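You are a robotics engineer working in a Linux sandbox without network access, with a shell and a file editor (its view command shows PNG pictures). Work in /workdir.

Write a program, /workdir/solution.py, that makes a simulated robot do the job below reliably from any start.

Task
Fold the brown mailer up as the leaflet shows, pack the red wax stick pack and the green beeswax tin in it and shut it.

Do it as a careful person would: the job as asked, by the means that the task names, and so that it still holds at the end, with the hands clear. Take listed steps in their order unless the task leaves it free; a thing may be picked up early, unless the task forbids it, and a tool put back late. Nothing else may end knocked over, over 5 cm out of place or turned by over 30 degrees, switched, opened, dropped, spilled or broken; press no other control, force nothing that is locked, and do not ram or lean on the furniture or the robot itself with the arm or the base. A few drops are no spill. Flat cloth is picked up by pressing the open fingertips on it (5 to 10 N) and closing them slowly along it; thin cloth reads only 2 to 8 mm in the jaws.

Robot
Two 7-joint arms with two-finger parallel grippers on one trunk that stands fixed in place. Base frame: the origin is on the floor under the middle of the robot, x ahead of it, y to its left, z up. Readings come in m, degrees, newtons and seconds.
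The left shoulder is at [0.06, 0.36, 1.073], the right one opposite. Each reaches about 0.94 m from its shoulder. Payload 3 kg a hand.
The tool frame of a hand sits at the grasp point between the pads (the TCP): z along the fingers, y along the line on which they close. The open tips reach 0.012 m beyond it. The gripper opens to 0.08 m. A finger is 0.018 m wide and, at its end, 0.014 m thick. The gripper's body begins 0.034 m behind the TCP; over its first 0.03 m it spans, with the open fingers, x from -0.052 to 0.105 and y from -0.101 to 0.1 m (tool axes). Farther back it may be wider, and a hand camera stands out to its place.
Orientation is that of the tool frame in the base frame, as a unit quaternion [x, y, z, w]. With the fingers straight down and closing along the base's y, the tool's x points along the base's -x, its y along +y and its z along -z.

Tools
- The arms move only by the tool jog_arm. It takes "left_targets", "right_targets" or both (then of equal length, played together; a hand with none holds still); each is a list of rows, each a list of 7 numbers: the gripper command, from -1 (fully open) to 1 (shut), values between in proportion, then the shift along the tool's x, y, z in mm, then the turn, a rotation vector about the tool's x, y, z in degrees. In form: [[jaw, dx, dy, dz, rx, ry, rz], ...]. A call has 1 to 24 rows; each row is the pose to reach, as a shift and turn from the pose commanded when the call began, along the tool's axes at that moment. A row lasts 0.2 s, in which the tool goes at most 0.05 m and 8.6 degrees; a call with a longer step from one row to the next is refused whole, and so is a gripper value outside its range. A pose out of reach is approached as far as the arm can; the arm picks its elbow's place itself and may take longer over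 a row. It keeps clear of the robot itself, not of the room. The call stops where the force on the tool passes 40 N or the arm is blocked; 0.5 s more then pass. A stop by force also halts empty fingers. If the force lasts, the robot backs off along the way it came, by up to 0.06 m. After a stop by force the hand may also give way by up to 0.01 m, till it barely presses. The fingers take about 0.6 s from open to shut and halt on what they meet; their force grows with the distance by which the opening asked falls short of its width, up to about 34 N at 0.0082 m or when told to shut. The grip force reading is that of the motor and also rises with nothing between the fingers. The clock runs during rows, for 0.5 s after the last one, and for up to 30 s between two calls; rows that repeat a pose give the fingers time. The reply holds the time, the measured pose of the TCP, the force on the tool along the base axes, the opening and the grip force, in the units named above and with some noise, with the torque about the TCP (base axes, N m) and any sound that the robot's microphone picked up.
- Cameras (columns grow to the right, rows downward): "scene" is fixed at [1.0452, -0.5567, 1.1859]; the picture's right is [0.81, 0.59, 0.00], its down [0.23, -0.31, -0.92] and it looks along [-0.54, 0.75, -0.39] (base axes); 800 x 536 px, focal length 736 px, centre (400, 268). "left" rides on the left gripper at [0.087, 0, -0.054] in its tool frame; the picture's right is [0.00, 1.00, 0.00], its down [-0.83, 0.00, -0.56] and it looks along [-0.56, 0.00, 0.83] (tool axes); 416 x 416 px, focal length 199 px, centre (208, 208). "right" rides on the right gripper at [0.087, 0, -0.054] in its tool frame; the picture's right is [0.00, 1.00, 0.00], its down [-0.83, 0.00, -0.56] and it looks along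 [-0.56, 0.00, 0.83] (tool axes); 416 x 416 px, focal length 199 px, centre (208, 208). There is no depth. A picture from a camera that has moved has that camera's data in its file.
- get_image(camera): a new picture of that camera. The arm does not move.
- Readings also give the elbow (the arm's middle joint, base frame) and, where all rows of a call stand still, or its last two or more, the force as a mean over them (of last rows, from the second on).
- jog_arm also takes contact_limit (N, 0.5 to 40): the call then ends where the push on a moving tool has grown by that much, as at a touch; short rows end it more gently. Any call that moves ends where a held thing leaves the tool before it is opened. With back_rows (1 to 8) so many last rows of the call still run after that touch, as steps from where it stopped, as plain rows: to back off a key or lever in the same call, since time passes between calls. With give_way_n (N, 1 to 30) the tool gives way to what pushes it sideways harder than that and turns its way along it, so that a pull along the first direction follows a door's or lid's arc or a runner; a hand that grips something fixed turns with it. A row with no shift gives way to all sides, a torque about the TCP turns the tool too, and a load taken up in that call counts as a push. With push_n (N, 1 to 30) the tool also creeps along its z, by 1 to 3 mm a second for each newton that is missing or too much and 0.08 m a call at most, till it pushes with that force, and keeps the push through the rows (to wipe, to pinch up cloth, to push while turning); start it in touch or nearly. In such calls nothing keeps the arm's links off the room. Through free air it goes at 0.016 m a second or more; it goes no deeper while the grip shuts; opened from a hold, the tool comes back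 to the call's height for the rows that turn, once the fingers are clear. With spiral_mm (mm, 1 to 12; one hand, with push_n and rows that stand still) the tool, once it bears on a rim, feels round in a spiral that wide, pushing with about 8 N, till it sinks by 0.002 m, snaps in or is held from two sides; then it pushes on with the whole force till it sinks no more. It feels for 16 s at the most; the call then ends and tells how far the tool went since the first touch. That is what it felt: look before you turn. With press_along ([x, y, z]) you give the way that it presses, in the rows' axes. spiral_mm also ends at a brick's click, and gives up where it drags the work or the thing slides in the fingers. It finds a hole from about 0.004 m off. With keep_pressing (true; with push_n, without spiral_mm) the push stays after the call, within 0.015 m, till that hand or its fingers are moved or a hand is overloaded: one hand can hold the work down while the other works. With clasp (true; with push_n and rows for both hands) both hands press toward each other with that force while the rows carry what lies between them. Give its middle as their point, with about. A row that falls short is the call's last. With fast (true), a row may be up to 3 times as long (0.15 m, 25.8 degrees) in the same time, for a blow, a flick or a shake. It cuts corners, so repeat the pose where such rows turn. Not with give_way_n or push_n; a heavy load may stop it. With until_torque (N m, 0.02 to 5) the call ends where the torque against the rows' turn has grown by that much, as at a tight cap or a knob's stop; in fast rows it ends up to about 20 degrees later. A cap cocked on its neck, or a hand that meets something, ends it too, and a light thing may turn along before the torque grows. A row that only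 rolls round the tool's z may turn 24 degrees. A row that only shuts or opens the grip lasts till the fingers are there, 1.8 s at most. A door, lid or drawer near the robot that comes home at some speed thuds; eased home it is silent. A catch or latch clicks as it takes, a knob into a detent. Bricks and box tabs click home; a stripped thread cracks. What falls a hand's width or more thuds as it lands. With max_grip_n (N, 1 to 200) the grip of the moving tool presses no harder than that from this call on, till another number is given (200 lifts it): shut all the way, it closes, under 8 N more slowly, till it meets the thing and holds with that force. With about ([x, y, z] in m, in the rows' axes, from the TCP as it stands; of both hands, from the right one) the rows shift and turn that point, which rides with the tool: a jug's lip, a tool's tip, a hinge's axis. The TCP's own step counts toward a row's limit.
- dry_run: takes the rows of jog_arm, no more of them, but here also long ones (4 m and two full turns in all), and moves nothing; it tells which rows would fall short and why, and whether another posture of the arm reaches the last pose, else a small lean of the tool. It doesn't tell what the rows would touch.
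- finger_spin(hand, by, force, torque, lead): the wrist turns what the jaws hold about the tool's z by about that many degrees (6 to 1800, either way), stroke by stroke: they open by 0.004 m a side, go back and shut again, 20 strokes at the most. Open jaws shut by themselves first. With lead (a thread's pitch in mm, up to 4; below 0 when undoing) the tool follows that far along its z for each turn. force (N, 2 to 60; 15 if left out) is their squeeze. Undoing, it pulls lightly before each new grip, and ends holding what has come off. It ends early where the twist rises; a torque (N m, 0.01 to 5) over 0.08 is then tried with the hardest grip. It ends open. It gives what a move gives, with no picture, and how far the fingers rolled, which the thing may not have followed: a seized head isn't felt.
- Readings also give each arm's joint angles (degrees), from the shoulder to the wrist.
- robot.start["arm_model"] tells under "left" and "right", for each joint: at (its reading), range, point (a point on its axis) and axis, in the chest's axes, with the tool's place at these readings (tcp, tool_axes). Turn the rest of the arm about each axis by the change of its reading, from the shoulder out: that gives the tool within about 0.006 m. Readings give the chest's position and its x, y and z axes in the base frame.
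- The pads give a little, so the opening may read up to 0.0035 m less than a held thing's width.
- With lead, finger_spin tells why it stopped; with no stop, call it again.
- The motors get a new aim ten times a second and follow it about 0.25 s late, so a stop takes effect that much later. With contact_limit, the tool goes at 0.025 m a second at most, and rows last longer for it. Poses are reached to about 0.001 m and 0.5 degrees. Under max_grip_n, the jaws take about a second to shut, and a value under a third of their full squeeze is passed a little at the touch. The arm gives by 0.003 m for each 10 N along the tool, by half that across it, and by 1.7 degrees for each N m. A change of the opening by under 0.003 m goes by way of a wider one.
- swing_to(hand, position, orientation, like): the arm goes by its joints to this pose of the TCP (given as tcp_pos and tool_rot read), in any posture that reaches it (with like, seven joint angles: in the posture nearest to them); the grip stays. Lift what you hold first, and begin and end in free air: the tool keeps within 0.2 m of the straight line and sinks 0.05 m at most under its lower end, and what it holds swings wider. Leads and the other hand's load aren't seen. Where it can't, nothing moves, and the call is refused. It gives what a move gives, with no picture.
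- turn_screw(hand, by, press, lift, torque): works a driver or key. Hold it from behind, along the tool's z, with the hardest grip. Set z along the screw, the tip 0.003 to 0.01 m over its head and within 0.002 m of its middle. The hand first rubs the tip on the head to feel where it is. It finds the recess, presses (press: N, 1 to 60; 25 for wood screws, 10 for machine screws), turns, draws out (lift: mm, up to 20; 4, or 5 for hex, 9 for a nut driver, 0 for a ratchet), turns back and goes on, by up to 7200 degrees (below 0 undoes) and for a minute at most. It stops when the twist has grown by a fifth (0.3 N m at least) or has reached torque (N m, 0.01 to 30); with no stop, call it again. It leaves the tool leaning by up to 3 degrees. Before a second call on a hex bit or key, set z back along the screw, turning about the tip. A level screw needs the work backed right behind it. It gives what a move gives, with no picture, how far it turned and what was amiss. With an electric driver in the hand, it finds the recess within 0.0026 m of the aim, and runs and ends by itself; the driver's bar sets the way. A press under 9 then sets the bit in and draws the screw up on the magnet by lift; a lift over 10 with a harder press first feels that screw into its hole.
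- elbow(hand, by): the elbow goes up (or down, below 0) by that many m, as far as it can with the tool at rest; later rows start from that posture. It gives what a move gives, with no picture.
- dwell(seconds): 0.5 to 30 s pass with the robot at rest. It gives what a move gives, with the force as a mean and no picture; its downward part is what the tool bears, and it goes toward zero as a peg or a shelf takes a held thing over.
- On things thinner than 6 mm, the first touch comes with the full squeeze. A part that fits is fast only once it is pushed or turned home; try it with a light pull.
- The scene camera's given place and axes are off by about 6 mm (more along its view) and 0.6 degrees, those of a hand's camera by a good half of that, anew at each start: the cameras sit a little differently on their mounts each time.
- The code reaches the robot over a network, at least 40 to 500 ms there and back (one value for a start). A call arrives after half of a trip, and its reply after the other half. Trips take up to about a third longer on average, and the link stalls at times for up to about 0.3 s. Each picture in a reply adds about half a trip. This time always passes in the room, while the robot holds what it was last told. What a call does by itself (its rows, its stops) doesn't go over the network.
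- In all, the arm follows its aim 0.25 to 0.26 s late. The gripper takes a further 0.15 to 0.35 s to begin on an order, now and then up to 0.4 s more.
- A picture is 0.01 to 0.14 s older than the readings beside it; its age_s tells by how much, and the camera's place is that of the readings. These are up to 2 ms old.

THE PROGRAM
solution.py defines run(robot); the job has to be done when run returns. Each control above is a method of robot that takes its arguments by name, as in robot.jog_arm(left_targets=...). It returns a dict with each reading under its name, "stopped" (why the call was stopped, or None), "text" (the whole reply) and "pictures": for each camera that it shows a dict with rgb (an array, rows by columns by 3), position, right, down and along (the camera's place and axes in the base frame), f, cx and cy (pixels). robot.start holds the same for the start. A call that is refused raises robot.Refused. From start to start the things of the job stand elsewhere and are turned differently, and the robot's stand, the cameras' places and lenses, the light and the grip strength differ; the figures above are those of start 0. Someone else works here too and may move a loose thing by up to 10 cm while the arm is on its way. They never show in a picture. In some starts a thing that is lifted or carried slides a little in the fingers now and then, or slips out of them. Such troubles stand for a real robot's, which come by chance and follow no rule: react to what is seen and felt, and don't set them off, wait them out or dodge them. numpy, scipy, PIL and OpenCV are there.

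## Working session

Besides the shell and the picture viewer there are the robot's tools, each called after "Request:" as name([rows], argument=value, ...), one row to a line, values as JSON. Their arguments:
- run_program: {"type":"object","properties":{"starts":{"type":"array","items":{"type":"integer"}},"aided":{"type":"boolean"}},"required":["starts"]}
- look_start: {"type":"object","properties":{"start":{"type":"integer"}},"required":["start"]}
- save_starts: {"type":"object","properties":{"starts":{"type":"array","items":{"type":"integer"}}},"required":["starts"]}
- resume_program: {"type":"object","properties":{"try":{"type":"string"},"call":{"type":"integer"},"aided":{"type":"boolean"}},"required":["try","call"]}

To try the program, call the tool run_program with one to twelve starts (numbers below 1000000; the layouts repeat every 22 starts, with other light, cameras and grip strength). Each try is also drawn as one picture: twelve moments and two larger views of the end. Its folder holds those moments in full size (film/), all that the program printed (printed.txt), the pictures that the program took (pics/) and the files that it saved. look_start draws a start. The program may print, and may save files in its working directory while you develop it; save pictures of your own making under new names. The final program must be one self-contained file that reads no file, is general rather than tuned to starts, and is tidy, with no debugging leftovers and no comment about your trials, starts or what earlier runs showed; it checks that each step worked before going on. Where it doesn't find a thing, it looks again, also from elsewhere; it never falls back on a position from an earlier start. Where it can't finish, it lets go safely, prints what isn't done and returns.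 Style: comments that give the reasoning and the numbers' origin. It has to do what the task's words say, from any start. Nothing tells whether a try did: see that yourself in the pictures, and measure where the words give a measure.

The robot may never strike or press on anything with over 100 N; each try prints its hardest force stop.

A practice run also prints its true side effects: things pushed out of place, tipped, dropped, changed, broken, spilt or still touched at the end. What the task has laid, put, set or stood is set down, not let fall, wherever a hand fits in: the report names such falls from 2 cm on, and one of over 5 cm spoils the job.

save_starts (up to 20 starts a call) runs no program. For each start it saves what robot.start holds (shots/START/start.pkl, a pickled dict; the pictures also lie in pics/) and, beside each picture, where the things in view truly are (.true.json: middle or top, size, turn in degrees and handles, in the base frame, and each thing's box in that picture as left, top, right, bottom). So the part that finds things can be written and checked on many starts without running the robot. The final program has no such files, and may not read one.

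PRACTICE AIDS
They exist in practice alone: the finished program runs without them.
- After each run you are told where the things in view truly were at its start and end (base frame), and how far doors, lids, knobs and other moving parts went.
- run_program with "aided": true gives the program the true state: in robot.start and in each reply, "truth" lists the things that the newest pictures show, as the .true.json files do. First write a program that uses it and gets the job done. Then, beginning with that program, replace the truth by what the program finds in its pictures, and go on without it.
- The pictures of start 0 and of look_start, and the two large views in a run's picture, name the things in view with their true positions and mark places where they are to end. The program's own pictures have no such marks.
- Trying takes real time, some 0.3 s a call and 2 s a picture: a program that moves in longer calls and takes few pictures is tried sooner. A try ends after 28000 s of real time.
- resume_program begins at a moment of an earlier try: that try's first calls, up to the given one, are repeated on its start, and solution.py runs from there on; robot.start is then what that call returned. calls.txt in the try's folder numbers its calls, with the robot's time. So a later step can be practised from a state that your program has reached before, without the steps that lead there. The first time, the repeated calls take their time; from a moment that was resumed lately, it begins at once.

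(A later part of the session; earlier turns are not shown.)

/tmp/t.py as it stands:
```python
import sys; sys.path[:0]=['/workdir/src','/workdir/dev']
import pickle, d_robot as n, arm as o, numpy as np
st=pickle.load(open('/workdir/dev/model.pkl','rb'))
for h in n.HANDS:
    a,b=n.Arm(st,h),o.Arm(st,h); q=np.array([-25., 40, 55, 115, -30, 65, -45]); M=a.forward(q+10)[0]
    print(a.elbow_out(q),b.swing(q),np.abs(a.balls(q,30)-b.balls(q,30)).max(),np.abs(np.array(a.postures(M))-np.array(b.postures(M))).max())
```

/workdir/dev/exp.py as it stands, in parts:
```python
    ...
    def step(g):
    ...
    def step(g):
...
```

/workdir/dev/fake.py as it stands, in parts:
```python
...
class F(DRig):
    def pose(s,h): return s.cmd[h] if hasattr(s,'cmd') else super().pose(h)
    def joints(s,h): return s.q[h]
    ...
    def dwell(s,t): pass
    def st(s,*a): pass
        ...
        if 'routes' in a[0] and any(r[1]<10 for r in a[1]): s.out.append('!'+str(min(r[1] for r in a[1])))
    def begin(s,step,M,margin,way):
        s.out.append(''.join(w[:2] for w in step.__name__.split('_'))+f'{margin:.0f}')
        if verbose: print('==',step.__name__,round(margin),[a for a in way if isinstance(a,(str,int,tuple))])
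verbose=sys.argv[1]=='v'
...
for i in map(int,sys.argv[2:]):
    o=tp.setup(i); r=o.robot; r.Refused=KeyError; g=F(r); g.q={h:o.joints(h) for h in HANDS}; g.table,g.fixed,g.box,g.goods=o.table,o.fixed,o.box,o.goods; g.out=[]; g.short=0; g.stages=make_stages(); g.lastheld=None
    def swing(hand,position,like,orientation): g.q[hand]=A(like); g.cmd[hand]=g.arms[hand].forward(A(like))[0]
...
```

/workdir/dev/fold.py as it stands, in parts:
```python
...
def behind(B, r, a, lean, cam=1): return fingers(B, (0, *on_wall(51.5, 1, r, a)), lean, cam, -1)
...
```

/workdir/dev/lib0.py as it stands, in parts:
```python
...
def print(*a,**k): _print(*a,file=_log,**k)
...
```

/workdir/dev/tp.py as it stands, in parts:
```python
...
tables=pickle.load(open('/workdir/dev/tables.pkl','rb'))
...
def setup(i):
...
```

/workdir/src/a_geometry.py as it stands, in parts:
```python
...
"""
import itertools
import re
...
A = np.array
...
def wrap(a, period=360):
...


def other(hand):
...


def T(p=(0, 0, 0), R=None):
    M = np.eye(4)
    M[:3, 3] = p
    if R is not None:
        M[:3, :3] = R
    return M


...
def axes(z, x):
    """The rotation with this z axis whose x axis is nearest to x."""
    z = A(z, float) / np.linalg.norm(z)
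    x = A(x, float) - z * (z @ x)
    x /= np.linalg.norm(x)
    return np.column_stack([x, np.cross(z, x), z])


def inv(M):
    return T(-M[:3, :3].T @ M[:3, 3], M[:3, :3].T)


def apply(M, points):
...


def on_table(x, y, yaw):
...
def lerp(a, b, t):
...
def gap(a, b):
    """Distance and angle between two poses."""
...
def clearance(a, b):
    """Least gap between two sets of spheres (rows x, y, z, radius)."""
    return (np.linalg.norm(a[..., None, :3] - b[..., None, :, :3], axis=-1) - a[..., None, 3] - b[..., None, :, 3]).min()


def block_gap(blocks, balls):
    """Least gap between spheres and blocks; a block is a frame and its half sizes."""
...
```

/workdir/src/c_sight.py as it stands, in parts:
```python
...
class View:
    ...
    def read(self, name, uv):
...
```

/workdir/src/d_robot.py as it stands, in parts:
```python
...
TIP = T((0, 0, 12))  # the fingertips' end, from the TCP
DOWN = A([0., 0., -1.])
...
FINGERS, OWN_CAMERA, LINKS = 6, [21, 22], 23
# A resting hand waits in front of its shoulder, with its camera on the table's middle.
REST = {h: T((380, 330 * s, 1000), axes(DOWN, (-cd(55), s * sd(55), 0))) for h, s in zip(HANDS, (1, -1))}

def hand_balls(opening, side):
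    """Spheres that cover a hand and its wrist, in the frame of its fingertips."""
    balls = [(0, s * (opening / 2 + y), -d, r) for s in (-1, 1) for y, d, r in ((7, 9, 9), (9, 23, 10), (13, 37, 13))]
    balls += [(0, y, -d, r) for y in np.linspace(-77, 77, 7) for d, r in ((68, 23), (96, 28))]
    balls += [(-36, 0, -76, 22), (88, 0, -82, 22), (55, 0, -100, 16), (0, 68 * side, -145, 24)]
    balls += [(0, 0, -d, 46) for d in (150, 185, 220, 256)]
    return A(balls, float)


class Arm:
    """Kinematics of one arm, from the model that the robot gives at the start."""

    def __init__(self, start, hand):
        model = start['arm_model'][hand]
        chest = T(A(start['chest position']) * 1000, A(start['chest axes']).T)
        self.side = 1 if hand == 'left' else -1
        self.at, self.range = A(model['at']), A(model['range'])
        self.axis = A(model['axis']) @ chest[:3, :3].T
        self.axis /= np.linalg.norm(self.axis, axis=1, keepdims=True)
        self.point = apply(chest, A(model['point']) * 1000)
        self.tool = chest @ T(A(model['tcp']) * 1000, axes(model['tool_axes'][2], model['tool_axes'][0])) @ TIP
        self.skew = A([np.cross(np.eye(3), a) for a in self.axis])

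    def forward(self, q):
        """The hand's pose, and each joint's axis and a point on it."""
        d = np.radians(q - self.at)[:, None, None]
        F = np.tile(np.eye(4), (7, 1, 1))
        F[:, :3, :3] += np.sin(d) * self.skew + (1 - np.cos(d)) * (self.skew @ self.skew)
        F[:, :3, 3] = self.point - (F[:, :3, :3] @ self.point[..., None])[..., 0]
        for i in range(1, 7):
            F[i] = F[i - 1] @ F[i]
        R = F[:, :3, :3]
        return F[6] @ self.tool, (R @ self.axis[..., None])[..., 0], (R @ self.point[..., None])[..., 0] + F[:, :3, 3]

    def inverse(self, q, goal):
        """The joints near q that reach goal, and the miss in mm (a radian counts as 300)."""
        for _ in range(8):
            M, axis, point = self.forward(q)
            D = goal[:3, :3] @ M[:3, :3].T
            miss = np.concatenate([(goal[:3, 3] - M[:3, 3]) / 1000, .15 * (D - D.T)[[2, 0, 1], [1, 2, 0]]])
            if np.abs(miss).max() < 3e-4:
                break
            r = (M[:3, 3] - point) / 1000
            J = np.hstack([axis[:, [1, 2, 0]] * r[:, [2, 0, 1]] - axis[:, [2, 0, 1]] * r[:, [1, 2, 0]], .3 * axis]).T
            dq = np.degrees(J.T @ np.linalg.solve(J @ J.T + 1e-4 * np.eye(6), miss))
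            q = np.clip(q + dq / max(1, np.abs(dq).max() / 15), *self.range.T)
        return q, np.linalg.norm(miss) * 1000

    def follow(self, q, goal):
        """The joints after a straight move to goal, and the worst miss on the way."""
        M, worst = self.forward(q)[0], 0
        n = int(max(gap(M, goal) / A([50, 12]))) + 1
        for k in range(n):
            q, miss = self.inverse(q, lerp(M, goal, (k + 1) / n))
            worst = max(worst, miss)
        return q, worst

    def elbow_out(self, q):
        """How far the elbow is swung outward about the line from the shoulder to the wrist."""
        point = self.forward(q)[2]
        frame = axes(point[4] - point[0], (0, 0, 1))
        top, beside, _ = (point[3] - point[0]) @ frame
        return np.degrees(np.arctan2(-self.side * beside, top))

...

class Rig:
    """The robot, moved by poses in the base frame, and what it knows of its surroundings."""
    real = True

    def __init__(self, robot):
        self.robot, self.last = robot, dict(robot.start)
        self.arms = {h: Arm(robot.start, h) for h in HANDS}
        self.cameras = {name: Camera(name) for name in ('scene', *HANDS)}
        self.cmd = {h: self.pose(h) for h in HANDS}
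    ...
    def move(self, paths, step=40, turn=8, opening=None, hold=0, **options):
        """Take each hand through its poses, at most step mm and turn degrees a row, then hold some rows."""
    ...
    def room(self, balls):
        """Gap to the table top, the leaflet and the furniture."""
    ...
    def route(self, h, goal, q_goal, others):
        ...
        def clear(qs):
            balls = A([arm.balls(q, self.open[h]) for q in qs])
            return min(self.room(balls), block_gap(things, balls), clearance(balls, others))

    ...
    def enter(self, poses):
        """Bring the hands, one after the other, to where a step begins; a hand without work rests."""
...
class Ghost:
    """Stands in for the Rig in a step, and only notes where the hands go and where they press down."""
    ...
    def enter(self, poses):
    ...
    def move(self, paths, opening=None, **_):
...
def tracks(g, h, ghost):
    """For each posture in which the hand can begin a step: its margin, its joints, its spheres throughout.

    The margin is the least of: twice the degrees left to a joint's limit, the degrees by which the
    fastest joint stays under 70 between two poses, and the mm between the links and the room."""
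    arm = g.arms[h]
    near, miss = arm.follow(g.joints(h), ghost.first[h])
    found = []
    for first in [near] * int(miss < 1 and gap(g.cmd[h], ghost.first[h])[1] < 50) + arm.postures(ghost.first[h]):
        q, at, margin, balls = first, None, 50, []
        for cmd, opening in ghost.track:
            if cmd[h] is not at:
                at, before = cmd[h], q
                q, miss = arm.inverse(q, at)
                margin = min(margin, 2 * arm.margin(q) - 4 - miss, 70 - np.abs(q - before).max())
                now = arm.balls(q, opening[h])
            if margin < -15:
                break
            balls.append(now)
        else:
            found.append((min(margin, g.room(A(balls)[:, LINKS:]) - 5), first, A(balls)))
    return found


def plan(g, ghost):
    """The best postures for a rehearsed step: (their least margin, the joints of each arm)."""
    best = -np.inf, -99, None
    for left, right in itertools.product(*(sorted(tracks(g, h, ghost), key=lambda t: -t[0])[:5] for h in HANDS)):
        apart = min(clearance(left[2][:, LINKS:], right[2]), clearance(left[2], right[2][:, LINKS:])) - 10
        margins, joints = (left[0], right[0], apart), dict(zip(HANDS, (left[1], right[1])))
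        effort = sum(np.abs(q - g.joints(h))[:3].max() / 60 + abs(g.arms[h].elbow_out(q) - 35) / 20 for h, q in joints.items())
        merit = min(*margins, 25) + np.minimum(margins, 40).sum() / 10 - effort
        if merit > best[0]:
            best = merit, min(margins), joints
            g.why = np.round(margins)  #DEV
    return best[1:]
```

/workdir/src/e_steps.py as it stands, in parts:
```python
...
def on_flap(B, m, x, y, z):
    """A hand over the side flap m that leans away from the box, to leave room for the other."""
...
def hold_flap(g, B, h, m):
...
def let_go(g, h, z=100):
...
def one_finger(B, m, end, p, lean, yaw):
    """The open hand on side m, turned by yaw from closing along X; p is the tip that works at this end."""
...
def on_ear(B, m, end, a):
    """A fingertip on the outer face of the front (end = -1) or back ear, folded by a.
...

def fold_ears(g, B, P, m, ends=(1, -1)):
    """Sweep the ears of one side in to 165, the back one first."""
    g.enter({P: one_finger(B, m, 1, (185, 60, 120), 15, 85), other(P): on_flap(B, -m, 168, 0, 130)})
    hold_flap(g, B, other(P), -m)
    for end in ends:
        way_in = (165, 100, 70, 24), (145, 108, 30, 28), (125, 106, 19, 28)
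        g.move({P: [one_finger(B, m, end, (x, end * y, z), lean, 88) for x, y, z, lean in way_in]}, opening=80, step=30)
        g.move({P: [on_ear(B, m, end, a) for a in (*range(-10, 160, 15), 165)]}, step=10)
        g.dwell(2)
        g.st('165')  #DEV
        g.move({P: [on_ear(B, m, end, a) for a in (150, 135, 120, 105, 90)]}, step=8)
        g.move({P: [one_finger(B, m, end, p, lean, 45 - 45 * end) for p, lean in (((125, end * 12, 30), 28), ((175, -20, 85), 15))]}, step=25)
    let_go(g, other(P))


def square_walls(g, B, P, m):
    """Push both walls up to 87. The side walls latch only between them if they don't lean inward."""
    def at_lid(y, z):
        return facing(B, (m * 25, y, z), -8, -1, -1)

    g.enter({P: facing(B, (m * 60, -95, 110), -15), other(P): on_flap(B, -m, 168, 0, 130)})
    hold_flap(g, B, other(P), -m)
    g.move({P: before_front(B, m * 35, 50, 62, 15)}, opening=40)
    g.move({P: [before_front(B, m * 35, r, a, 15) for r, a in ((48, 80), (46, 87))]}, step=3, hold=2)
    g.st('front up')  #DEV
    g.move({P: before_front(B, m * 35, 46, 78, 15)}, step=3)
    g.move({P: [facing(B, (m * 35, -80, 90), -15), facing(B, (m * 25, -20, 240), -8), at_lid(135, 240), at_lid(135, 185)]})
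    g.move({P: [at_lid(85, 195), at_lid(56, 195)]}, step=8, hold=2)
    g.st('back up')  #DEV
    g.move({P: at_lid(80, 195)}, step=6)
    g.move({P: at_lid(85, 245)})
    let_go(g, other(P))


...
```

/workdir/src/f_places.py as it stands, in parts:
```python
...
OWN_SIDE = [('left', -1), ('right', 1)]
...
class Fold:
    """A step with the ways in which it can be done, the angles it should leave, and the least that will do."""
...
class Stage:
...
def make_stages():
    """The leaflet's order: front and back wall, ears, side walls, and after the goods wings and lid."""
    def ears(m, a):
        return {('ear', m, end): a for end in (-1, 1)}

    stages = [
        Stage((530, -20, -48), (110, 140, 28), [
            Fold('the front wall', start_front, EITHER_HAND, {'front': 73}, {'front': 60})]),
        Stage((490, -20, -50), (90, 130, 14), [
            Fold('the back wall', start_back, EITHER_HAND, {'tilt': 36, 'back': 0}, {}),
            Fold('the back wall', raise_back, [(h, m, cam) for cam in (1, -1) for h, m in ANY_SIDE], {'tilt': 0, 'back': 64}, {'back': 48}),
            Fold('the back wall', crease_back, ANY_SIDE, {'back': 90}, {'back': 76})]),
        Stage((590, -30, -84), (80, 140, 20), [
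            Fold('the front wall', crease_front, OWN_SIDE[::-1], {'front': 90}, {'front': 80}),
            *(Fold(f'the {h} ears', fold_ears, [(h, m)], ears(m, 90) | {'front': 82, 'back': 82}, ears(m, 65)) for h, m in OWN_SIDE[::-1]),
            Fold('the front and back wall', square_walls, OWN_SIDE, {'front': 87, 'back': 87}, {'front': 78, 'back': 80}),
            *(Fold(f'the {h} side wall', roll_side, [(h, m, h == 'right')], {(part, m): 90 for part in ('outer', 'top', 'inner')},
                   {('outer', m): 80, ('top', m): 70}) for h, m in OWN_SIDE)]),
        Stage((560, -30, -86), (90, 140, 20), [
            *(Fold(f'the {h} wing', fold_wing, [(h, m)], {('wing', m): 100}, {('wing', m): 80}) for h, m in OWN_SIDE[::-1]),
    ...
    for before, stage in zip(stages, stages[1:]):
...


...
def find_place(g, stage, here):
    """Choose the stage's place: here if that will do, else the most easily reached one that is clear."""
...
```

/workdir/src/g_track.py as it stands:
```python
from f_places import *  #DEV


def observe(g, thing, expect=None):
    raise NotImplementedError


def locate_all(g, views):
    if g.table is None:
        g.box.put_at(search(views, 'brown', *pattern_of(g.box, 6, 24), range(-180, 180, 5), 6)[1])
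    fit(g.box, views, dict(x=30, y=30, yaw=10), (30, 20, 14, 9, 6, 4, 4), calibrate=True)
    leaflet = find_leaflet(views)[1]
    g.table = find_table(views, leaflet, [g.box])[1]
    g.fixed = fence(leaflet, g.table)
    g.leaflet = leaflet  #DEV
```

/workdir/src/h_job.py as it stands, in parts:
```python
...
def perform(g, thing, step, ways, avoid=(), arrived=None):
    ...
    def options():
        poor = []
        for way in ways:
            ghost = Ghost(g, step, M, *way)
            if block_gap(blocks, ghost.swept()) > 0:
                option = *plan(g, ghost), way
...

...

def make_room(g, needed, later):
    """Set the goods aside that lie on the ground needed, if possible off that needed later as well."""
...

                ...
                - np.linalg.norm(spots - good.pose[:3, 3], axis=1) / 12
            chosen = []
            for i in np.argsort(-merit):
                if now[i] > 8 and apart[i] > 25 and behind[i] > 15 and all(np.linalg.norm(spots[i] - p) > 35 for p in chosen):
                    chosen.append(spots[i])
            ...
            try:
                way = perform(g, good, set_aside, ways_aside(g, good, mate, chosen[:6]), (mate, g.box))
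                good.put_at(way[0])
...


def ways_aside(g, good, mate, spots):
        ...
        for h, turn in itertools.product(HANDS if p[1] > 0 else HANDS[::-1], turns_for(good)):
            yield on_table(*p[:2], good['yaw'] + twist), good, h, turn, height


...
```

```bash
cd /workdir/src; cat /tmp/a.txt | tail -n +2; python3 - <<'E'
s=open('d_robot.py').read()
a=s.index('    def forward(self, q):'); b=s.index('class Rig:')
s=s[:a]+'''    def forward(self, q):
        """The hand's pose, and each joint's axis and a point on it."""
        d = np.radians(q - self.at)[..., None, None]
        F = np.eye(4) + np.sin(d) * self.twist + (1 - np.cos(d)) * (self.twist @ self.twist)
        for i in range(1, 7):
            F[..., i, :, :] = F[..., i - 1, :, :] @ F[..., i, :, :]
        placed = F[..., :3, :] @ self.lines
        return F[..., 6, :, :] @ self.tool, placed[..., 0], placed[..., 1]

    def jacobian(self, M, axis, point):
        return np.concatenate([cross(axis, M[..., None, :3, 3] - point) / 1000, .3 * axis], -1)

    def inverse(self, q, goal):
        """The joints near q that reach goal, and the miss in mm (a radian counts as 300)."""
        for _ in range(7):
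            M, axis, point = self.forward(q)
            D = goal[..., :3, :3] @ M[..., :3, :3].swapaxes(-1, -2)
            turn = D[..., [2, 0, 1], [1, 2, 0]] - D[..., [1, 2, 0], [2, 0, 1]]
            miss = np.concatenate([(goal - M)[..., :3, 3] / 1000, .15 * turn], -1)
            if np.abs(miss).max() < 3e-4:
                break
            J = self.jacobian(M, axis, point)
            dq = np.degrees(J @ np.linalg.solve(J.swapaxes(-1, -2) @ J + 1e-4 * np.eye(6), miss[..., None]))[..., 0]
            q = np.clip(q + dq / np.maximum(1, np.abs(dq).max(-1, keepdims=True) / 15), *self.range.T)
        return q, np.linalg.norm(miss, axis=-1) * 1000

    def follow(self, q, goal):
        """The joints after a straight move to goal, and the worst miss on the way."""
        M, worst = self.forward(q)[0], 0
        n = int(max(gap(M, goal) / A([50, 12]))) + 1
        for k in range(n):
            q, miss = self.inverse(q, lerp(M, goal, (k + 1) / n))
            worst = max(worst, miss)
        return q, worst

    def elbow_out(self, q):
        """How far the elbow is swung outward about the line from the shoulder to the wrist."""
        point = self.forward(q)[2]
        line, elbow = unit(point[..., 4, :] - point[..., 0, :]), point[..., 3, :] - point[..., 0, :]
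        out = unit(cross(line, DOWN))
        return np.degrees(np.arctan2(self.side * (elbow * out).sum(-1), (elbow * cross(line, out)).sum(-1)))

    def postures(self, goal):
        """Joint sets that reach goal, with the elbow swung outward by 10 to 85 degrees."""
        q = A([-25., 40, 55, 115, -30, 65, -45])  # hand down over the table, far from all limits
        q, _ = self.follow(q, T(goal[:3, 3], axes(goal[:3, 2], self.forward(q)[0][:3, 0])))
        q[6] = -45
        start, swings, q = self.forward(q)[0], A([40, 55, 25, 70, 10, 85]), np.tile(q, (6, 1))
        for _ in range(12):
            # Along the joint motion that leaves the hand at rest.
            idle = np.linalg.svd(self.jacobian(*self.forward(q)))[0][..., -1]
            now = self.elbow_out(q)
            rate = (self.elbow_out(q + .1 * idle) - now) / .1
            q, _ = self.inverse(np.clip(q + idle * np.clip((swings - now) / rate, -14, 14)[:, None], *self.range.T), start)
        x, y, _ = (goal[:3, 0] @ self.forward(q)[0][:, :3, :3]).T
        q[:, 6] = wrap(q[:, 6] - self.side * np.degrees(np.arctan2(y, x)) + 45) - 45
        # The shoulder reaches the same place with its second joint bent the other way.
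        q = np.vstack([q, q * (1, -1, 1, 1, 1, 1, 1) - 180 * np.sign(q) * (1, 0, 1, 0, 0, 0, 0)])
        q, miss = self.inverse(q, goal)
        return q[(miss < 1) & (self.margin(q) > 3)]

    def margin(self, q):
        return np.minimum(q - self.range[:, 0], self.range[:, 1] - q).min(-1)

    def balls(self, q, opening):
        """Spheres that cover the arm from the elbow on."""
        M, axis, point = self.forward(q)
        hand = hand_balls(opening, self.side)
        elbow, wrist, along, fork = point[..., 3:4, :], point[..., 4:5, :], axis[..., 4:5, :], -self.side * axis[..., 5:6, :]
        along = along * np.sign((along * (wrist - elbow)).sum(-1, keepdims=True))
        centres = np.concatenate([hand[:, :3] @ M[..., :3, :3].swapaxes(-1, -2) + M[..., None, :3, 3],
                                  wrist + FOREARM[:, :1] * fork - FOREARM[:, 1:2] * along,
                                  (wrist + M[..., None, :3, 3] - 219 * M[..., None, :3, 2]) / 2, elbow], -2)
        radii = np.concatenate([hand[:, 3], FOREARM[:, 2], (50, 75)])
        return np.concatenate([centres, np.broadcast_to(radii[:, None], (*centres.shape[:-1], 1))], -1)


'''+s[b:]
a=s.index("        self.axis = A(model['axis'])"); b=s.index('    def forward(self, q):')
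s=s[:a]+'''        self.tool = chest @ T(A(model['tcp']) * 1000, axes(model['tool_axes'][2], model['tool_axes'][0])) @ TIP
        axis, point = unit(A(model['axis']) @ chest[:3, :3].T), apply(chest, A(model['point']) * 1000)
        self.lines = np.stack([np.c_[axis, np.zeros(7)], np.c_[point, np.ones(7)]], -1)
        self.twist = A([T(np.cross(p, a), np.cross(np.eye(3), a)) for a, p in zip(axis, point)])
        self.twist[:, 3, 3] = 0

'''+s[b:]
s=s.replace('gives at the start."""','gives at the start. q may be a stack of joint sets."""')
s=s.replace("def hand_balls(","@functools.cache\ndef hand_balls(")
s=s.replace("# A resting hand","# The forked forearm as spheres: mm to the side of the wrist, mm back from it, radius.\nFOREARM = A([(0, 0, 52), (40, 0, 52), (80, 0, 50), (85, 60, 40), (70, 120, 40), (30, 180, 52), (0, 240, 60), (0, 310, 60)])\n# A resting hand")
s=s.replace("balls = A([arm.balls(q, self.open[h]) for q in qs])","balls = arm.balls(A(qs), self.open[h])")
a=s.index("    near, miss = arm.follow(g.joints(h), ghost.first[h])"); b=s.index("def plan(")
s=s[:a]+'''    near, miss = arm.follow(g.joints(h), ghost.first[h])
    firsts = [near] if miss < 1 and gap(g.cmd[h], ghost.first[h])[1] < 50 else []
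    if h in ghost.working or not firsts:
        firsts += list(arm.postures(ghost.first[h]))
    if not firsts:
        return []
    q, at, margin, balls = A(firsts), None, np.full(len(firsts), 50.), []
    for cmd, opening in ghost.track:
        if cmd[h] is not at:
            at, before, alive = cmd[h], q.copy(), margin > -15
            if not alive.any():
                return []
            q[alive], miss = arm.inverse(q[alive], at)
            margin[alive] = np.min([margin[alive], 2 * arm.margin(q[alive]) - 4 - miss, 70 - np.abs(q - before)[alive].max(1)], 0)
            now = arm.balls(q, opening[h])
        balls.append(now)
    return [(min(least, g.room(b[:, LINKS:]) - 5), first, b) for least, first, b in zip(margin, firsts, np.stack(balls, 1)) if least > -15]


'''+s[b:]
s=s.replace("sorted(tracks(g, h, ghost), key=lambda t: -t[0])[:5]","sorted(tracks(g, h, ghost), key=lambda t: -min(t[0], 30))[:5]")
open('d_robot.py','w').write(s)
s=open('a_geometry.py').read()
s=s.replace("import itertools","import functools\nimport itertools")
s=s.replace("def T(p=",'''def unit(v):
    return v / np.sqrt((v * v).sum(-1, keepdims=True))


def cross(a, b):
    return a[..., [1, 2, 0]] * b[..., [2, 0, 1]] - a[..., [2, 0, 1]] * b[..., [1, 2, 0]]


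def T(p=''')
a=s.index("    z = A(z, float) /"); b=s.index("def inv(")
s=s[:a]+'''    z = unit(A(z, float))
    x = unit(A(x, float) - z * (z @ x))
    return np.column_stack([x, cross(z, x), z])


'''+s[b:]
s=s.replace("    return (np.linalg.norm(a[..., None, :3] - b[..., None, :, :3], axis=-1) - a[..., None, 3] - b[..., None, :, 3]).min()",
"""    p, q = a[..., :3], b[..., :3].swapaxes(-1, -2)
    squares = (p * p).sum(-1, keepdims=True) + (q * q).sum(-2, keepdims=True) - 2 * p @ q
    return (np.sqrt(np.abs(squares)) - a[..., 3:] - b[..., None, :, 3]).min()""")
open('a_geometry.py','w').write(s)
s=open('../dev/fake.py').read()
s=s.replace("    def begin(s,step,M,margin,way):\n","""    def begin(s,step,M,margin,way):
        s.drawn.append((step.__name__,[(t.colour,list(t.slabs().values())) for t in (s.box,*s.goods)]))
""").replace("g.out=[];","g.out=[]; g.drawn=[];")
s+="""    im=np.full((270,280,3),255,np.uint8); px=lambda p:np.round((apply(inv(g.table),p)[:,:2]*(1,-1)+(420,380))/3).astype(np.int32)
    cv2.polylines(im,[px(apply(g.table,[(a*305,b*285,0) for a,b in((1,1),(1,-1),(-1,-1),(-1,1))]))],1,(0,0,0)); cv2.polylines(im,[px(apply(tp.tables[i][0],[(-210,0,0),(210,0,0),(210,120,0),(-210,120,0)]))],1,(0,0,0))
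    for k,(n,ts) in enumerate(g.drawn):
        for c,slabs in ts:
            col={'red':(0,0,255),'green':(0,160,0)}.get(c) or ((190,190,190) if k==0 else {'start_back':(255,120,0),'crease_front':(0,140,220),'fold_wing':(200,0,200)}.get(n))
            for F_,o_,_ in slabs if col else []: cv2.polylines(im,[px(apply(F_,np.c_[o_,np.zeros(len(o_))]))],1,col)
    cv2.putText(im,str(i),(2,16),0,.6,(0,0,0),2); cv2.imwrite(f'/tmp/plan{i}.png',im)
"""
open('../dev/fake.py','w').write(s)
E
sed -i 's/print(a.elbow_out.*/print(a.elbow_out(q),b.swing(q),np.abs(a.balls(q,30)-b.balls(q,30)).max(),np.round(a.elbow_out(a.postures(M))),[round(b.swing(p)) for p in b.postures(M)])/' /tmp/t.py; python3 /tmp/t.py; pkill -f fake.py; cd ../dev; export OMP_NUM_THREADS=1 OPENBLAS_NUM_THREADS=1; timeout 570 python3 fake.py q 0 2 3 4 5 6 7 8 9 10 > /tmp/a.txt 2>&1 & timeout 570 python3 fake.py q 11 12 13 14 15 17 18 19 20 21 > /tmp/b.txt 2>&1; wait; cat /tmp/a.txt /tmp/b.txt | grep -v "^Trouble" | uniq | cut -c1-330
```

```text
31.774229441095756 31.774229441095773 2.2737367544323206e-13 [40. 55. 25. 70. 10. 85. 55. 70. 10. 85.] [40, 54, 54, 69, 69, 84, 84, 27, 12, 12]
31.762995005638544 31.762995005638576 4.547473508864641e-13 [40. 55. 25. 70. 10. 85. 55. 70. 10. 85.] [40, 54, 54, 69, 69, 84, 84, 27, 12, 12]
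TROUBLE the wax stick pack is out of reach
0 1 1 stfr29 g(44,44,51,82) seas26 r(23,23,393,36) r(23,23,393,36) r(23,23,393,36) drbyfr25 r(27,27,294,58) seas13 stba27 raba25 crba40 drbyfr26 crfr41 foea29 foea6 sqwa16 rosi43 rosi40 drbysi25 piup15 lain23 piup26 lain26 fowi50 fowi30 shli50 short 8 75s
TROUBLE the beeswax tin is out of reach
2 1 1 stfr29 g(30,22,305,86) seas10 drbyfr23 stba30 raba22 crba30 drbyfr26 crfr35 foea27 foea4 sqwa48 rosi13 rosi45 drbysi26 piup26 lain26 Stop('the beeswax tin could not be packed') short 26 118s
3 1 1 r(65,22,251,65) seas26 stfr29 g(26,23,73,235) seas26 drbyfr25 stba22 raba26 crba41 drbyfr26 crfr28 foea25 foea18 sqwa26 rosi50 rosi50 piup27 lain27 piup27 lain27 fowi50 fowi50 shli50 short 0 27s
TROUBLE the beeswax tin is out of reach
4 1 1 stfr29 r(45,45,56,87) seas25 g(27,27,348,51) g(27,27,348,51) g(27,27,348,51) drbyfr26 g(26,26,192,55) seas26 stba23 raba24 crba44 drbyfr26 crfr43 foea25 foea16 sqwa25 rosi50 rosi50 piup26 lain26 piup26 lain26 fowi50 fowi50 shli50 short 0 109s
5 1 1 stfr29 r(24,24,460,55) seas26 g(21,21,409,41) seas22 drbyfr26 stba30 raba22 crba17 drbyfr26 crfr37 foea34 foea12 sqwa50 rosi27 rosi42 drbysi25 piup26 lain26 piup26 lain26 fowi50 fowi22 shli50 short 0 34s
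6 1 1 stfr29 r(30,30,305,53) seas26 g(30,30,382,52) seas26 drbyfr26 stba30 raba22 crba19 r(24,24,378,63) seas26 drbyfr26 crfr36 foea30 foea10 sqwa50 rosi21 rosi50 drbysi25 piup25 lain25 piup25 lain25 fowi50 fowi30 shli50 short 0 47s
TROUBLE the beeswax tin is out of reach
7 1 1 stfr29 r(35,30,162,52) seas26 g(25,25,409,62) g(25,25,409,62) g(25,25,409,62) drbyfr26 g(26,26,324,146) seas26 stba30 raba22 crba21 drbyfr26 crfr44 foea19 foea1 sqwa50 rosi32 rosi50 drbysi26 piup26 lain26 piup26 lain26 fowi50 fowi28 shli50 short 0 100s
11 1 1 r(14,14,190,20) seas20 g(25,25,425,56) seas25 slbl35 stfr29 drbyfr26 stba30 raba26 crba40 drbyfr26 crfr31 foea17 foea29 sqwa50 rosi50 rosi50 piup24 lain26 piup27 lain27 fowi50 fowi50 shli50 short 0 32s
TROUBLE the wax stick pack is out of reach
12 1 1 stfr29 g(45,45,60,51) seas25 r(35,21,378,44) r(35,21,378,44) r(35,21,378,44) drbyfr26 r(25,25,260,52) seas26 stba30 raba22 crba30 drbyfr26 crfr39 foea28 foea20 sqwa23 rosi49 rosi46 piup26 lain26 piup26 lain26 fowi45 fowi16 shli50 short 0 61s
13 1 1 r(27,8,214,48) seas17 g(32,32,402,53) seas26 slbl26 stfr29 drbyfr26 stba30 raba26 crba40 drbyfr26 crfr36 foea15 foea25 sqwa50 rosi50 rosi41 piup14 lain23 piup27 lain27 fowi50 fowi50 shli50 short 0 32s
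14 1 1 stfr15 r(27,27,422,64) seas21 g(24,21,330,69) seas26 drbyfr26 stba30 raba26 crba40 drbyfr26 crfr16 foea21 foea29 sqwa48 rosi50 rosi50 piup27 lain27 piup26 lain26 fowi50 fowi50 shli50 short 0 28s
15 1 1 stfr29 r(47,47,524,48) seas27 g(69,13,575,294) seas22 drbyfr26 stba30 raba26 crba40 drbyfr26 crfr15 foea21 foea16 sqwa29 rosi50 rosi25 piup26 lain26 piup26 lain26 fowi50 fowi50 shli50 short 0 28s
TROUBLE the wax stick pack is out of reach
TROUBLE the beeswax tin is out of reach
17 1 1 r(24,24,413,50) r(24,24,413,50) r(24,24,413,50) g(32,32,381,98) g(32,32,381,98) g(32,32,381,98) slbl30 r(26,21,222,91) seas25 g(85,23,77,158) seas25 stfr29 drbyfr26 stba29 raba22 crba36 drbyfr26 crfr44 foea26 foea16 sqwa29 rosi42 rosi50 piup26 lain26 piup26 lain26 fowi50 fowi50 shli50 short 0 127s
18 1 1 stfr29 g(26,26,262,58) seas22 drbyfr22 stba30 raba26 crba40 drbyfr26 crfr31 foea31 foea19 sqwa39 rosi50 rosi50 piup26 lain26 piup26 lain26 fowi50 fowi48 shli50 short 0 31s
19 1 1 g(26,26,307,77) seas16 stfr29 r(10,-37,32,101) seas26 drbyfr26 stba30 raba22 crba35 r(29,29,53,133) seas26 drbyfr26 crfr33 foea22 foea21 sqwa38 rosi50 rosi50 piup26 lain26 piup13 lain23 fowi50 fowi50 shli50 short 8 45s
TROUBLE the wax stick pack is out of reach
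20 1 1 stfr29 drbyfr26 stba29 raba25 crba44 r(29,29,258,63) r(29,29,258,63) r(29,29,258,63) g(30,30,55,178) seas26 drbyfr26 r(29,29,62,63) r(29,29,62,63) r(29,29,62,63) crfr44 foea9 foea-2 sqwa50 rosi50 rosi38 Stop('the wax stick pack could not be packed') short 21 101s
```

```bash
cd /workdir/dev; cat > /tmp/mos.py <<'E'
import cv2,numpy as np,sys
ims=[cv2.resize(cv2.imread(f'/tmp/plan{i}.png'),None,fx=1.3,fy=1.3) for i in sys.argv[1:]]
cv2.imwrite('/workdir/pics/v.png',np.vstack([np.hstack(ims[i:i+4]) for i in range(0,len(ims),4)]))
E
python3 /tmp/mos.py 0 2 4 7 12 17 19 20
```

```text
(no output)
```

View /workdir/pics/v.png

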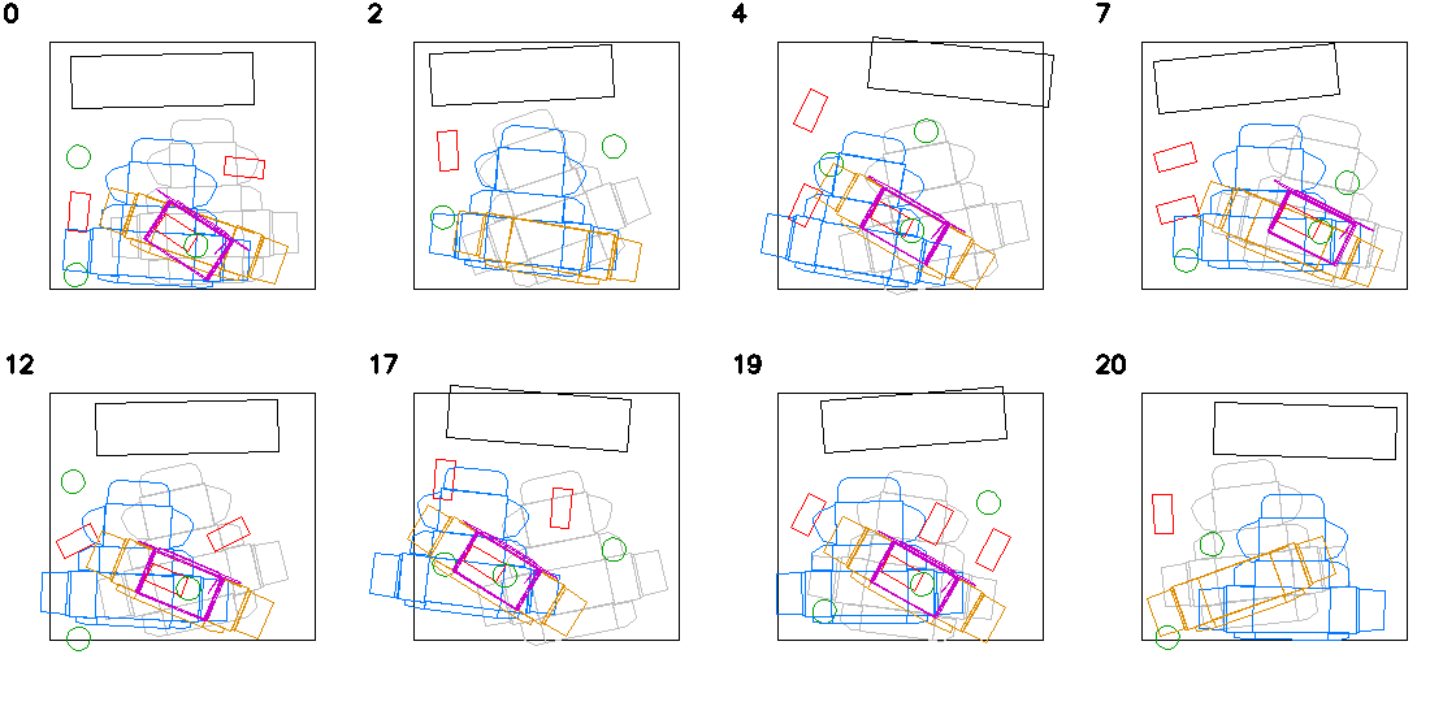

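```bash
cd /workdir/dev; export OMP_NUM_THREADS=1 OPENBLAS_NUM_THREADS=1; cat > /tmp/t.py <<'E'
import sys; sys.path.insert(0,'/workdir/dev')
from tp import *
g=setup(2); a=g.arms['right']
for r in (700,740,770,800,830):
    print(r,[len(a.postures(T((60+r,-300,746),axes(DOWN,(cd(t),sd(t),0))))) for t in range(0,360,45)])
for i in (0,2,7,20):
    g=setup(i); st=make_stages()[2]; find_place(g,st,on_table(485,-15,-50)); print(i,*[' '.join(l.split()[1:]) for l in g.lines],sep='; ')
    for f in st.folds[1:3]: print(plan(g,Ghost(g,f.step,st.place,*f.way))[0].round(),g.why,end=' ')
    print()
E
python3 /tmp/t.py
```

```text
700 [11, 10, 3, 11, 11, 11, 11, 11]
740 [10, 9, 4, 10, 10, 10, 10, 10]
770 [9, 7, 7, 9, 9, 9, 9, 9]
800 [0, 0, 0, 0, 0, 0, 0, 0]
830 [0, 0, 0, 0, 0, 0, 0, 0]
0; [485. -15. -50.] [29, 27, -99, 29, -99, 25]; (590, -30, -65) 1.0 [41, 29, 6, 29, 43, 40]; (560, 15, -65) 1.1 [41, 34, 4]; (575, -30, -55) 1.5 [39, 18, 0]; (590, 15, -55) 1.5 [40, -99]; (515, 45, -65) 1.4 [34, 28, -2]; (545, 15, -55) 1.6 [40, 34, -99]; (545, 60, -55) 1.7 [35, 3]; (530, -30, -50) 1.9 [38, 36, -8]; (500, 15, -55) 1.9 [29, 28, -99]; (590, -30, -45) 2.0 [39, -99]; (590, 15, -45) 2.0 [40, -99]; (635, 0, -45) 2.0 [44, -99]; (545, 15, -45) 2.1 [38, -99]; (575, 60, -45) 2.1 [40, -99]
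29.0 [ 50.  29. 142.] 6.0 [  6.  50. 140.] 
2; [485. -15. -50.] [29, 27, -99, 29, -10, 25]; (545, -45, -70) 0.9 [46, 23, 2, 22, 36, 41]; (545, -30, -60) 1.3 [38, 31, -14]; (560, -90, -60) 1.3 [37, 14, 18, 50, 28, 50]
14.0 [ 50.  14. 126.] 18.0 [ 18.  50. 130.] 
7; [485. -15. -50.] [29, 27, -99, 29, -10, 25]; (530, -45, -70) 1.0 [44, 19, 1, 20, 31, 50]; (515, -45, -60) 1.5 [35, 23, -99]; (515, 0, -60) 1.5 [38, 26, -99]; (485, 0, -70) 1.5 [35, 31, -2]; (545, -15, -50) 1.8 [38, 25, -99]; (515, 30, -50) 2.0 [29, 29, -99]; (470, -15, -60) 1.9 [28, 15, -99]; (500, -30, -50) 2.0 [36, 29, -99]; (470, 30, -60) 2.0 [21, 20, -99]; (485, -75, -50) 2.2 [28, 24, 0]; (470, 15, -50) 2.3 [19, 19, -99]; (470, 60, -50) 2.4 [11, 11, -99]; (545, -30, -40) 2.3 [38, -99]; (455, -30, -50) 2.4 [25, 19, -99]
19.0 [ 50.  19. 141.] 1.0 [  1.  50. 152.] 
20; [485. -15. -50.] [-99, -99, -99, -99, -10, -99]; (605, -30, -115) 1.1 [44, 9, -2, 50, 50, 42]; (575, -75, -115) 1.2 [39, 6, -99]; (590, 0, -125) 1.5 [40, -2]; (590, -45, -125) 1.5 [42, -6]; (530, -90, -120) 1.7 [23, -4]; (635, -30, -125) 1.6 [43, 5, -99]; (545, -45, -125) 1.6 [38, -99]; (590, -90, -125) 1.7 [35, 0, -99]; (545, -90, -130) 2.0 [27, -99]; (590, 15, -135) 2.0 [39, 1, -99]; (590, -30, -135) 2.0 [41, 5, -99]; (560, -135, -130) 2.1 [18, -8]; (545, -15, -135) 2.1 [38, -99]
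9.0 [ 50.   9. 145.] -2.0 [ -2.  50. 116.] 
```

```bash
cd /workdir/dev; export OMP_NUM_THREADS=1 OPENBLAS_NUM_THREADS=1; cat > /tmp/t.py <<'E'
import sys; sys.path.insert(0,'/workdir/dev')
from tp import *
for i,spot,h,m in ((0,(590,-30,-65),'left',-1),(7,(530,-45,-70),'left',-1),(20,(590,0,-125),'right',1)):
    g=setup(i); gh=Ghost(g,fold_ears,on_table(*spot),h,m); a=g.arms[h]
    for mg,q,b in tracks(g,h,gh):
        qs=[q]
        for c,_ in gh.track: qs.append(a.inverse(qs[-1],c[h])[0])
        qs=A(qs); lim=np.minimum(qs-a.range[:,0],a.range[:,1]-qs); k=np.unravel_index(lim.argmin(),lim.shape)
        gaps=A([[block_gap([bl],b[:,j:j+1]) for j in range(LINKS,38)] for bl in g.fixed]); kk=np.unravel_index(gaps.argmin(),gaps.shape)
        print(i,round(mg),'sw',round(a.elbow_out(q)),'lim',round(lim.min()),'j',k[1]+1,'at',k[0],len(qs),'gap',round(gaps.min()),kk[0],kk[1]+LINKS)
E
python3 /tmp/t.py
```

```text
0 6 sw 25 lim 5 j 6 at 34 52 gap 39 0 23
0 0 sw 70 lim 2 j 7 at 19 52 gap 39 0 23
0 -5 sw 85 lim 0 j 2 at 7 52 gap 39 0 23
0 0 sw 70 lim 2 j 7 at 19 52 gap 39 0 23
0 -5 sw 85 lim 0 j 2 at 7 52 gap 39 0 23
7 -3 sw 25 lim 0 j 6 at 34 52 gap 31 0 23
7 1 sw 70 lim 3 j 7 at 24 52 gap 31 0 23
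7 -6 sw 85 lim 0 j 2 at 8 52 gap 31 0 23
7 1 sw 70 lim 3 j 7 at 24 52 gap 31 0 23
7 -6 sw 85 lim 0 j 2 at 8 52 gap 31 0 23
20 -2 sw 25 lim 1 j 6 at 34 52 gap 81 3 29
```

```bash
cd /workdir/src; python3 - <<'E'
s=open('e_steps.py').read()
a=s.index('def fold_ears('); b=s.index('def square_walls(')
s=s[:a]+'''def fold_ear(g, B, P, m, end):
    """Sweep an ear in to 165."""
    way_in = (180, 90, 125, 18), (165, 100, 70, 24), (145, 108, 30, 28), (125, 106, 19, 28)
    way_in = [one_finger(B, m, end, (x, end * y, z), lean, 88) for x, y, z, lean in way_in]
    g.enter({P: way_in[0], other(P): on_flap(B, -m, 168, 0, 130)})
    hold_flap(g, B, other(P), -m)
    g.move({P: way_in[1:]}, opening=80, step=30)
    g.move({P: [on_ear(B, m, end, a) for a in (*range(-10, 160, 15), 165)]}, step=10)
    g.dwell(2)
    g.st('165')  #DEV
    g.move({P: [on_ear(B, m, end, a) for a in (150, 135, 120, 105, 90)]}, step=8)
    g.move({P: [one_finger(B, m, end, p, lean, 45 - 45 * end) for p, lean in (((125, end * 12, 30), 28), ((175, -20, 95), 15))]}, step=25)
    let_go(g, other(P))


'''+s[b:]
open('e_steps.py','w').write(s)
s=open('f_places.py').read()
s=s.replace("""    def ears(m, a):
        return {('ear', m, end): a for end in (-1, 1)}

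""","")
s=s.replace("""            *(Fold(f'the {h} ears', fold_ears, [(h, m)], ears(m, 90) | {'front': 82, 'back': 82}, ears(m, 65)) for h, m in OWN_SIDE[::-1]),
""","""            *(Fold(f'the {h} {wall} ear', fold_ear, [(h, m, end)], {('ear', m, end): 90, wall: 82}, {('ear', m, end): 65})
              for h, m in OWN_SIDE[::-1] for end, wall in ((1, 'back'), (-1, 'front'))),
""")
open('f_places.py','w').write(s)
s=open('h_job.py').read()
s=s.replace("""            chosen = []
""","""            reached = np.any([reaches(h, spots) & reaches(h, good.pose[:3, 3]) for h in HANDS], 0)
            chosen = []
""").replace("if now[i] > 8 and apart[i] > 25 and behind[i] > 15 and all","if reached[i] and now[i] > 8 and apart[i] > 25 and behind[i] > 25 and all").replace("chosen[:6]","chosen[:10]")
s=s.replace("def make_room(","""def reaches(h, p):
    \"\"\"Whether a hand that points down gets to a place on the table: 770 from its shoulder, less a margin.\"\"\"
    return np.linalg.norm(p[..., :2] - (60, 360 if h == 'left' else -360), axis=-1) < 745


def make_room(""")
s=s.replace("""            yield on_table(*p[:2], good['yaw'] + twist), good, h, turn, height""","""            if reaches(h, p) and reaches(h, good.pose[:3, 3]):
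                yield on_table(*p[:2], good['yaw'] + twist), good, h, turn, height""")
s=s.replace("""        poor = []
        for way in ways:""","""        poor = []
        for way in ways:
            if len(poor) == 10:
                break""")
open('h_job.py','w').write(s)
E
cd ../dev; export OMP_NUM_THREADS=1 OPENBLAS_NUM_THREADS=1; timeout 570 python3 fake.py q 0 2 4 7 8 9 10 1 > /tmp/a.txt 2>&1 & timeout 570 python3 fake.py q 12 17 19 20 21 > /tmp/b.txt 2>&1; wait; cat /tmp/a.txt /tmp/b.txt | grep -v "^Trouble" | uniq | sed 's/ piup2. lain2.//g; s/ [a-z]*[3-5][0-9]//g' | cut -c1-330
```

```text
0 1 1 stfr29 g(44,44,51,82) seas26 Stop('there is no room for the wax stick pack') short 0 20s
TROUBLE the mailer is out of reach
2 1 1 stfr29 g(37,2,470,167) seas26 drbyfr26 raba22 g(29,29,294,182) seas26 drbyfr26 foea23 foea15 !-89 drbysi26 short 0s
4 1 1 stfr29 r(45,45,56,87) seas25 g(122,122,32,56) seas25 g(119,119,37,44) seas25 g(119,119,37,44) seas25 drbyfr26 stba23 raba24 drbyfr26 foea25 foea19 sqwa25 short 0s
TROUBLE the mailer is out of reach
7 1 1 stfr29 r(35,30,162,52) seas26 g(11,11,32,37) seas16 drbyfr26 raba22 crba21 drbyfr26 foea19 foea11 foea28 !-88 foea28 drbysi26 fowi28 short 0 68s
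8 1 1 stfr29 g(66,66,52,62) seas25 Stop('there is no room for the wax stick pack') short 0 19s
9 1 1 stfr29 r(26,26,143,25) seas25 g(14,6,33,32) seas24 g(14,6,33,32) seas23 g(14,6,33,32) seas23 drbyfr23 raba26 g(28,28,151,113) seas23 drbyfr23 foea29 foea15 short 0s
10 1 1 stfr29 g(63,25,63,81) seas26 drbyfr26 raba26 r(30,30,158,113) seas26 drbyfr26 foea23 foea21 foea23 sqwa20 short 0s
1 1 1 r(50,11,331,33) seas26 Stop('there is no room for the beeswax tin') short 0 28s
12 1 1 stfr29 g(45,45,60,51) seas25 Stop('there is no room for the wax stick pack') short 0 20s
17 1 1 Stop('there is no room for the wax stick pack') short 0 17s
19 1 1 g(132,69,48,29) seas21 stfr29 r(9,-26,397,100) seas26 drbyfr26 raba22 r(29,29,341,160) seas26 drbyfr26 foea22 foea21 short 0s
TROUBLE the mailer is out of reach
20 1 1 stfr29 drbyfr26 stba29 raba25 g(13,5,95,213) seas26 drbyfr26 foea-2 foea16 !0 foea25 !-11 !-22 !-11 !-22 !-11 !-22 !-11 !-22 Stop('the left front ear would not fold') short6 132s
TROUBLE the mailer is out of reach
21 1 1 r(28,28,442,58) seas26 g(19,19,408,65) seas26 Stop('the front wall would not fold') short 0 177s
```

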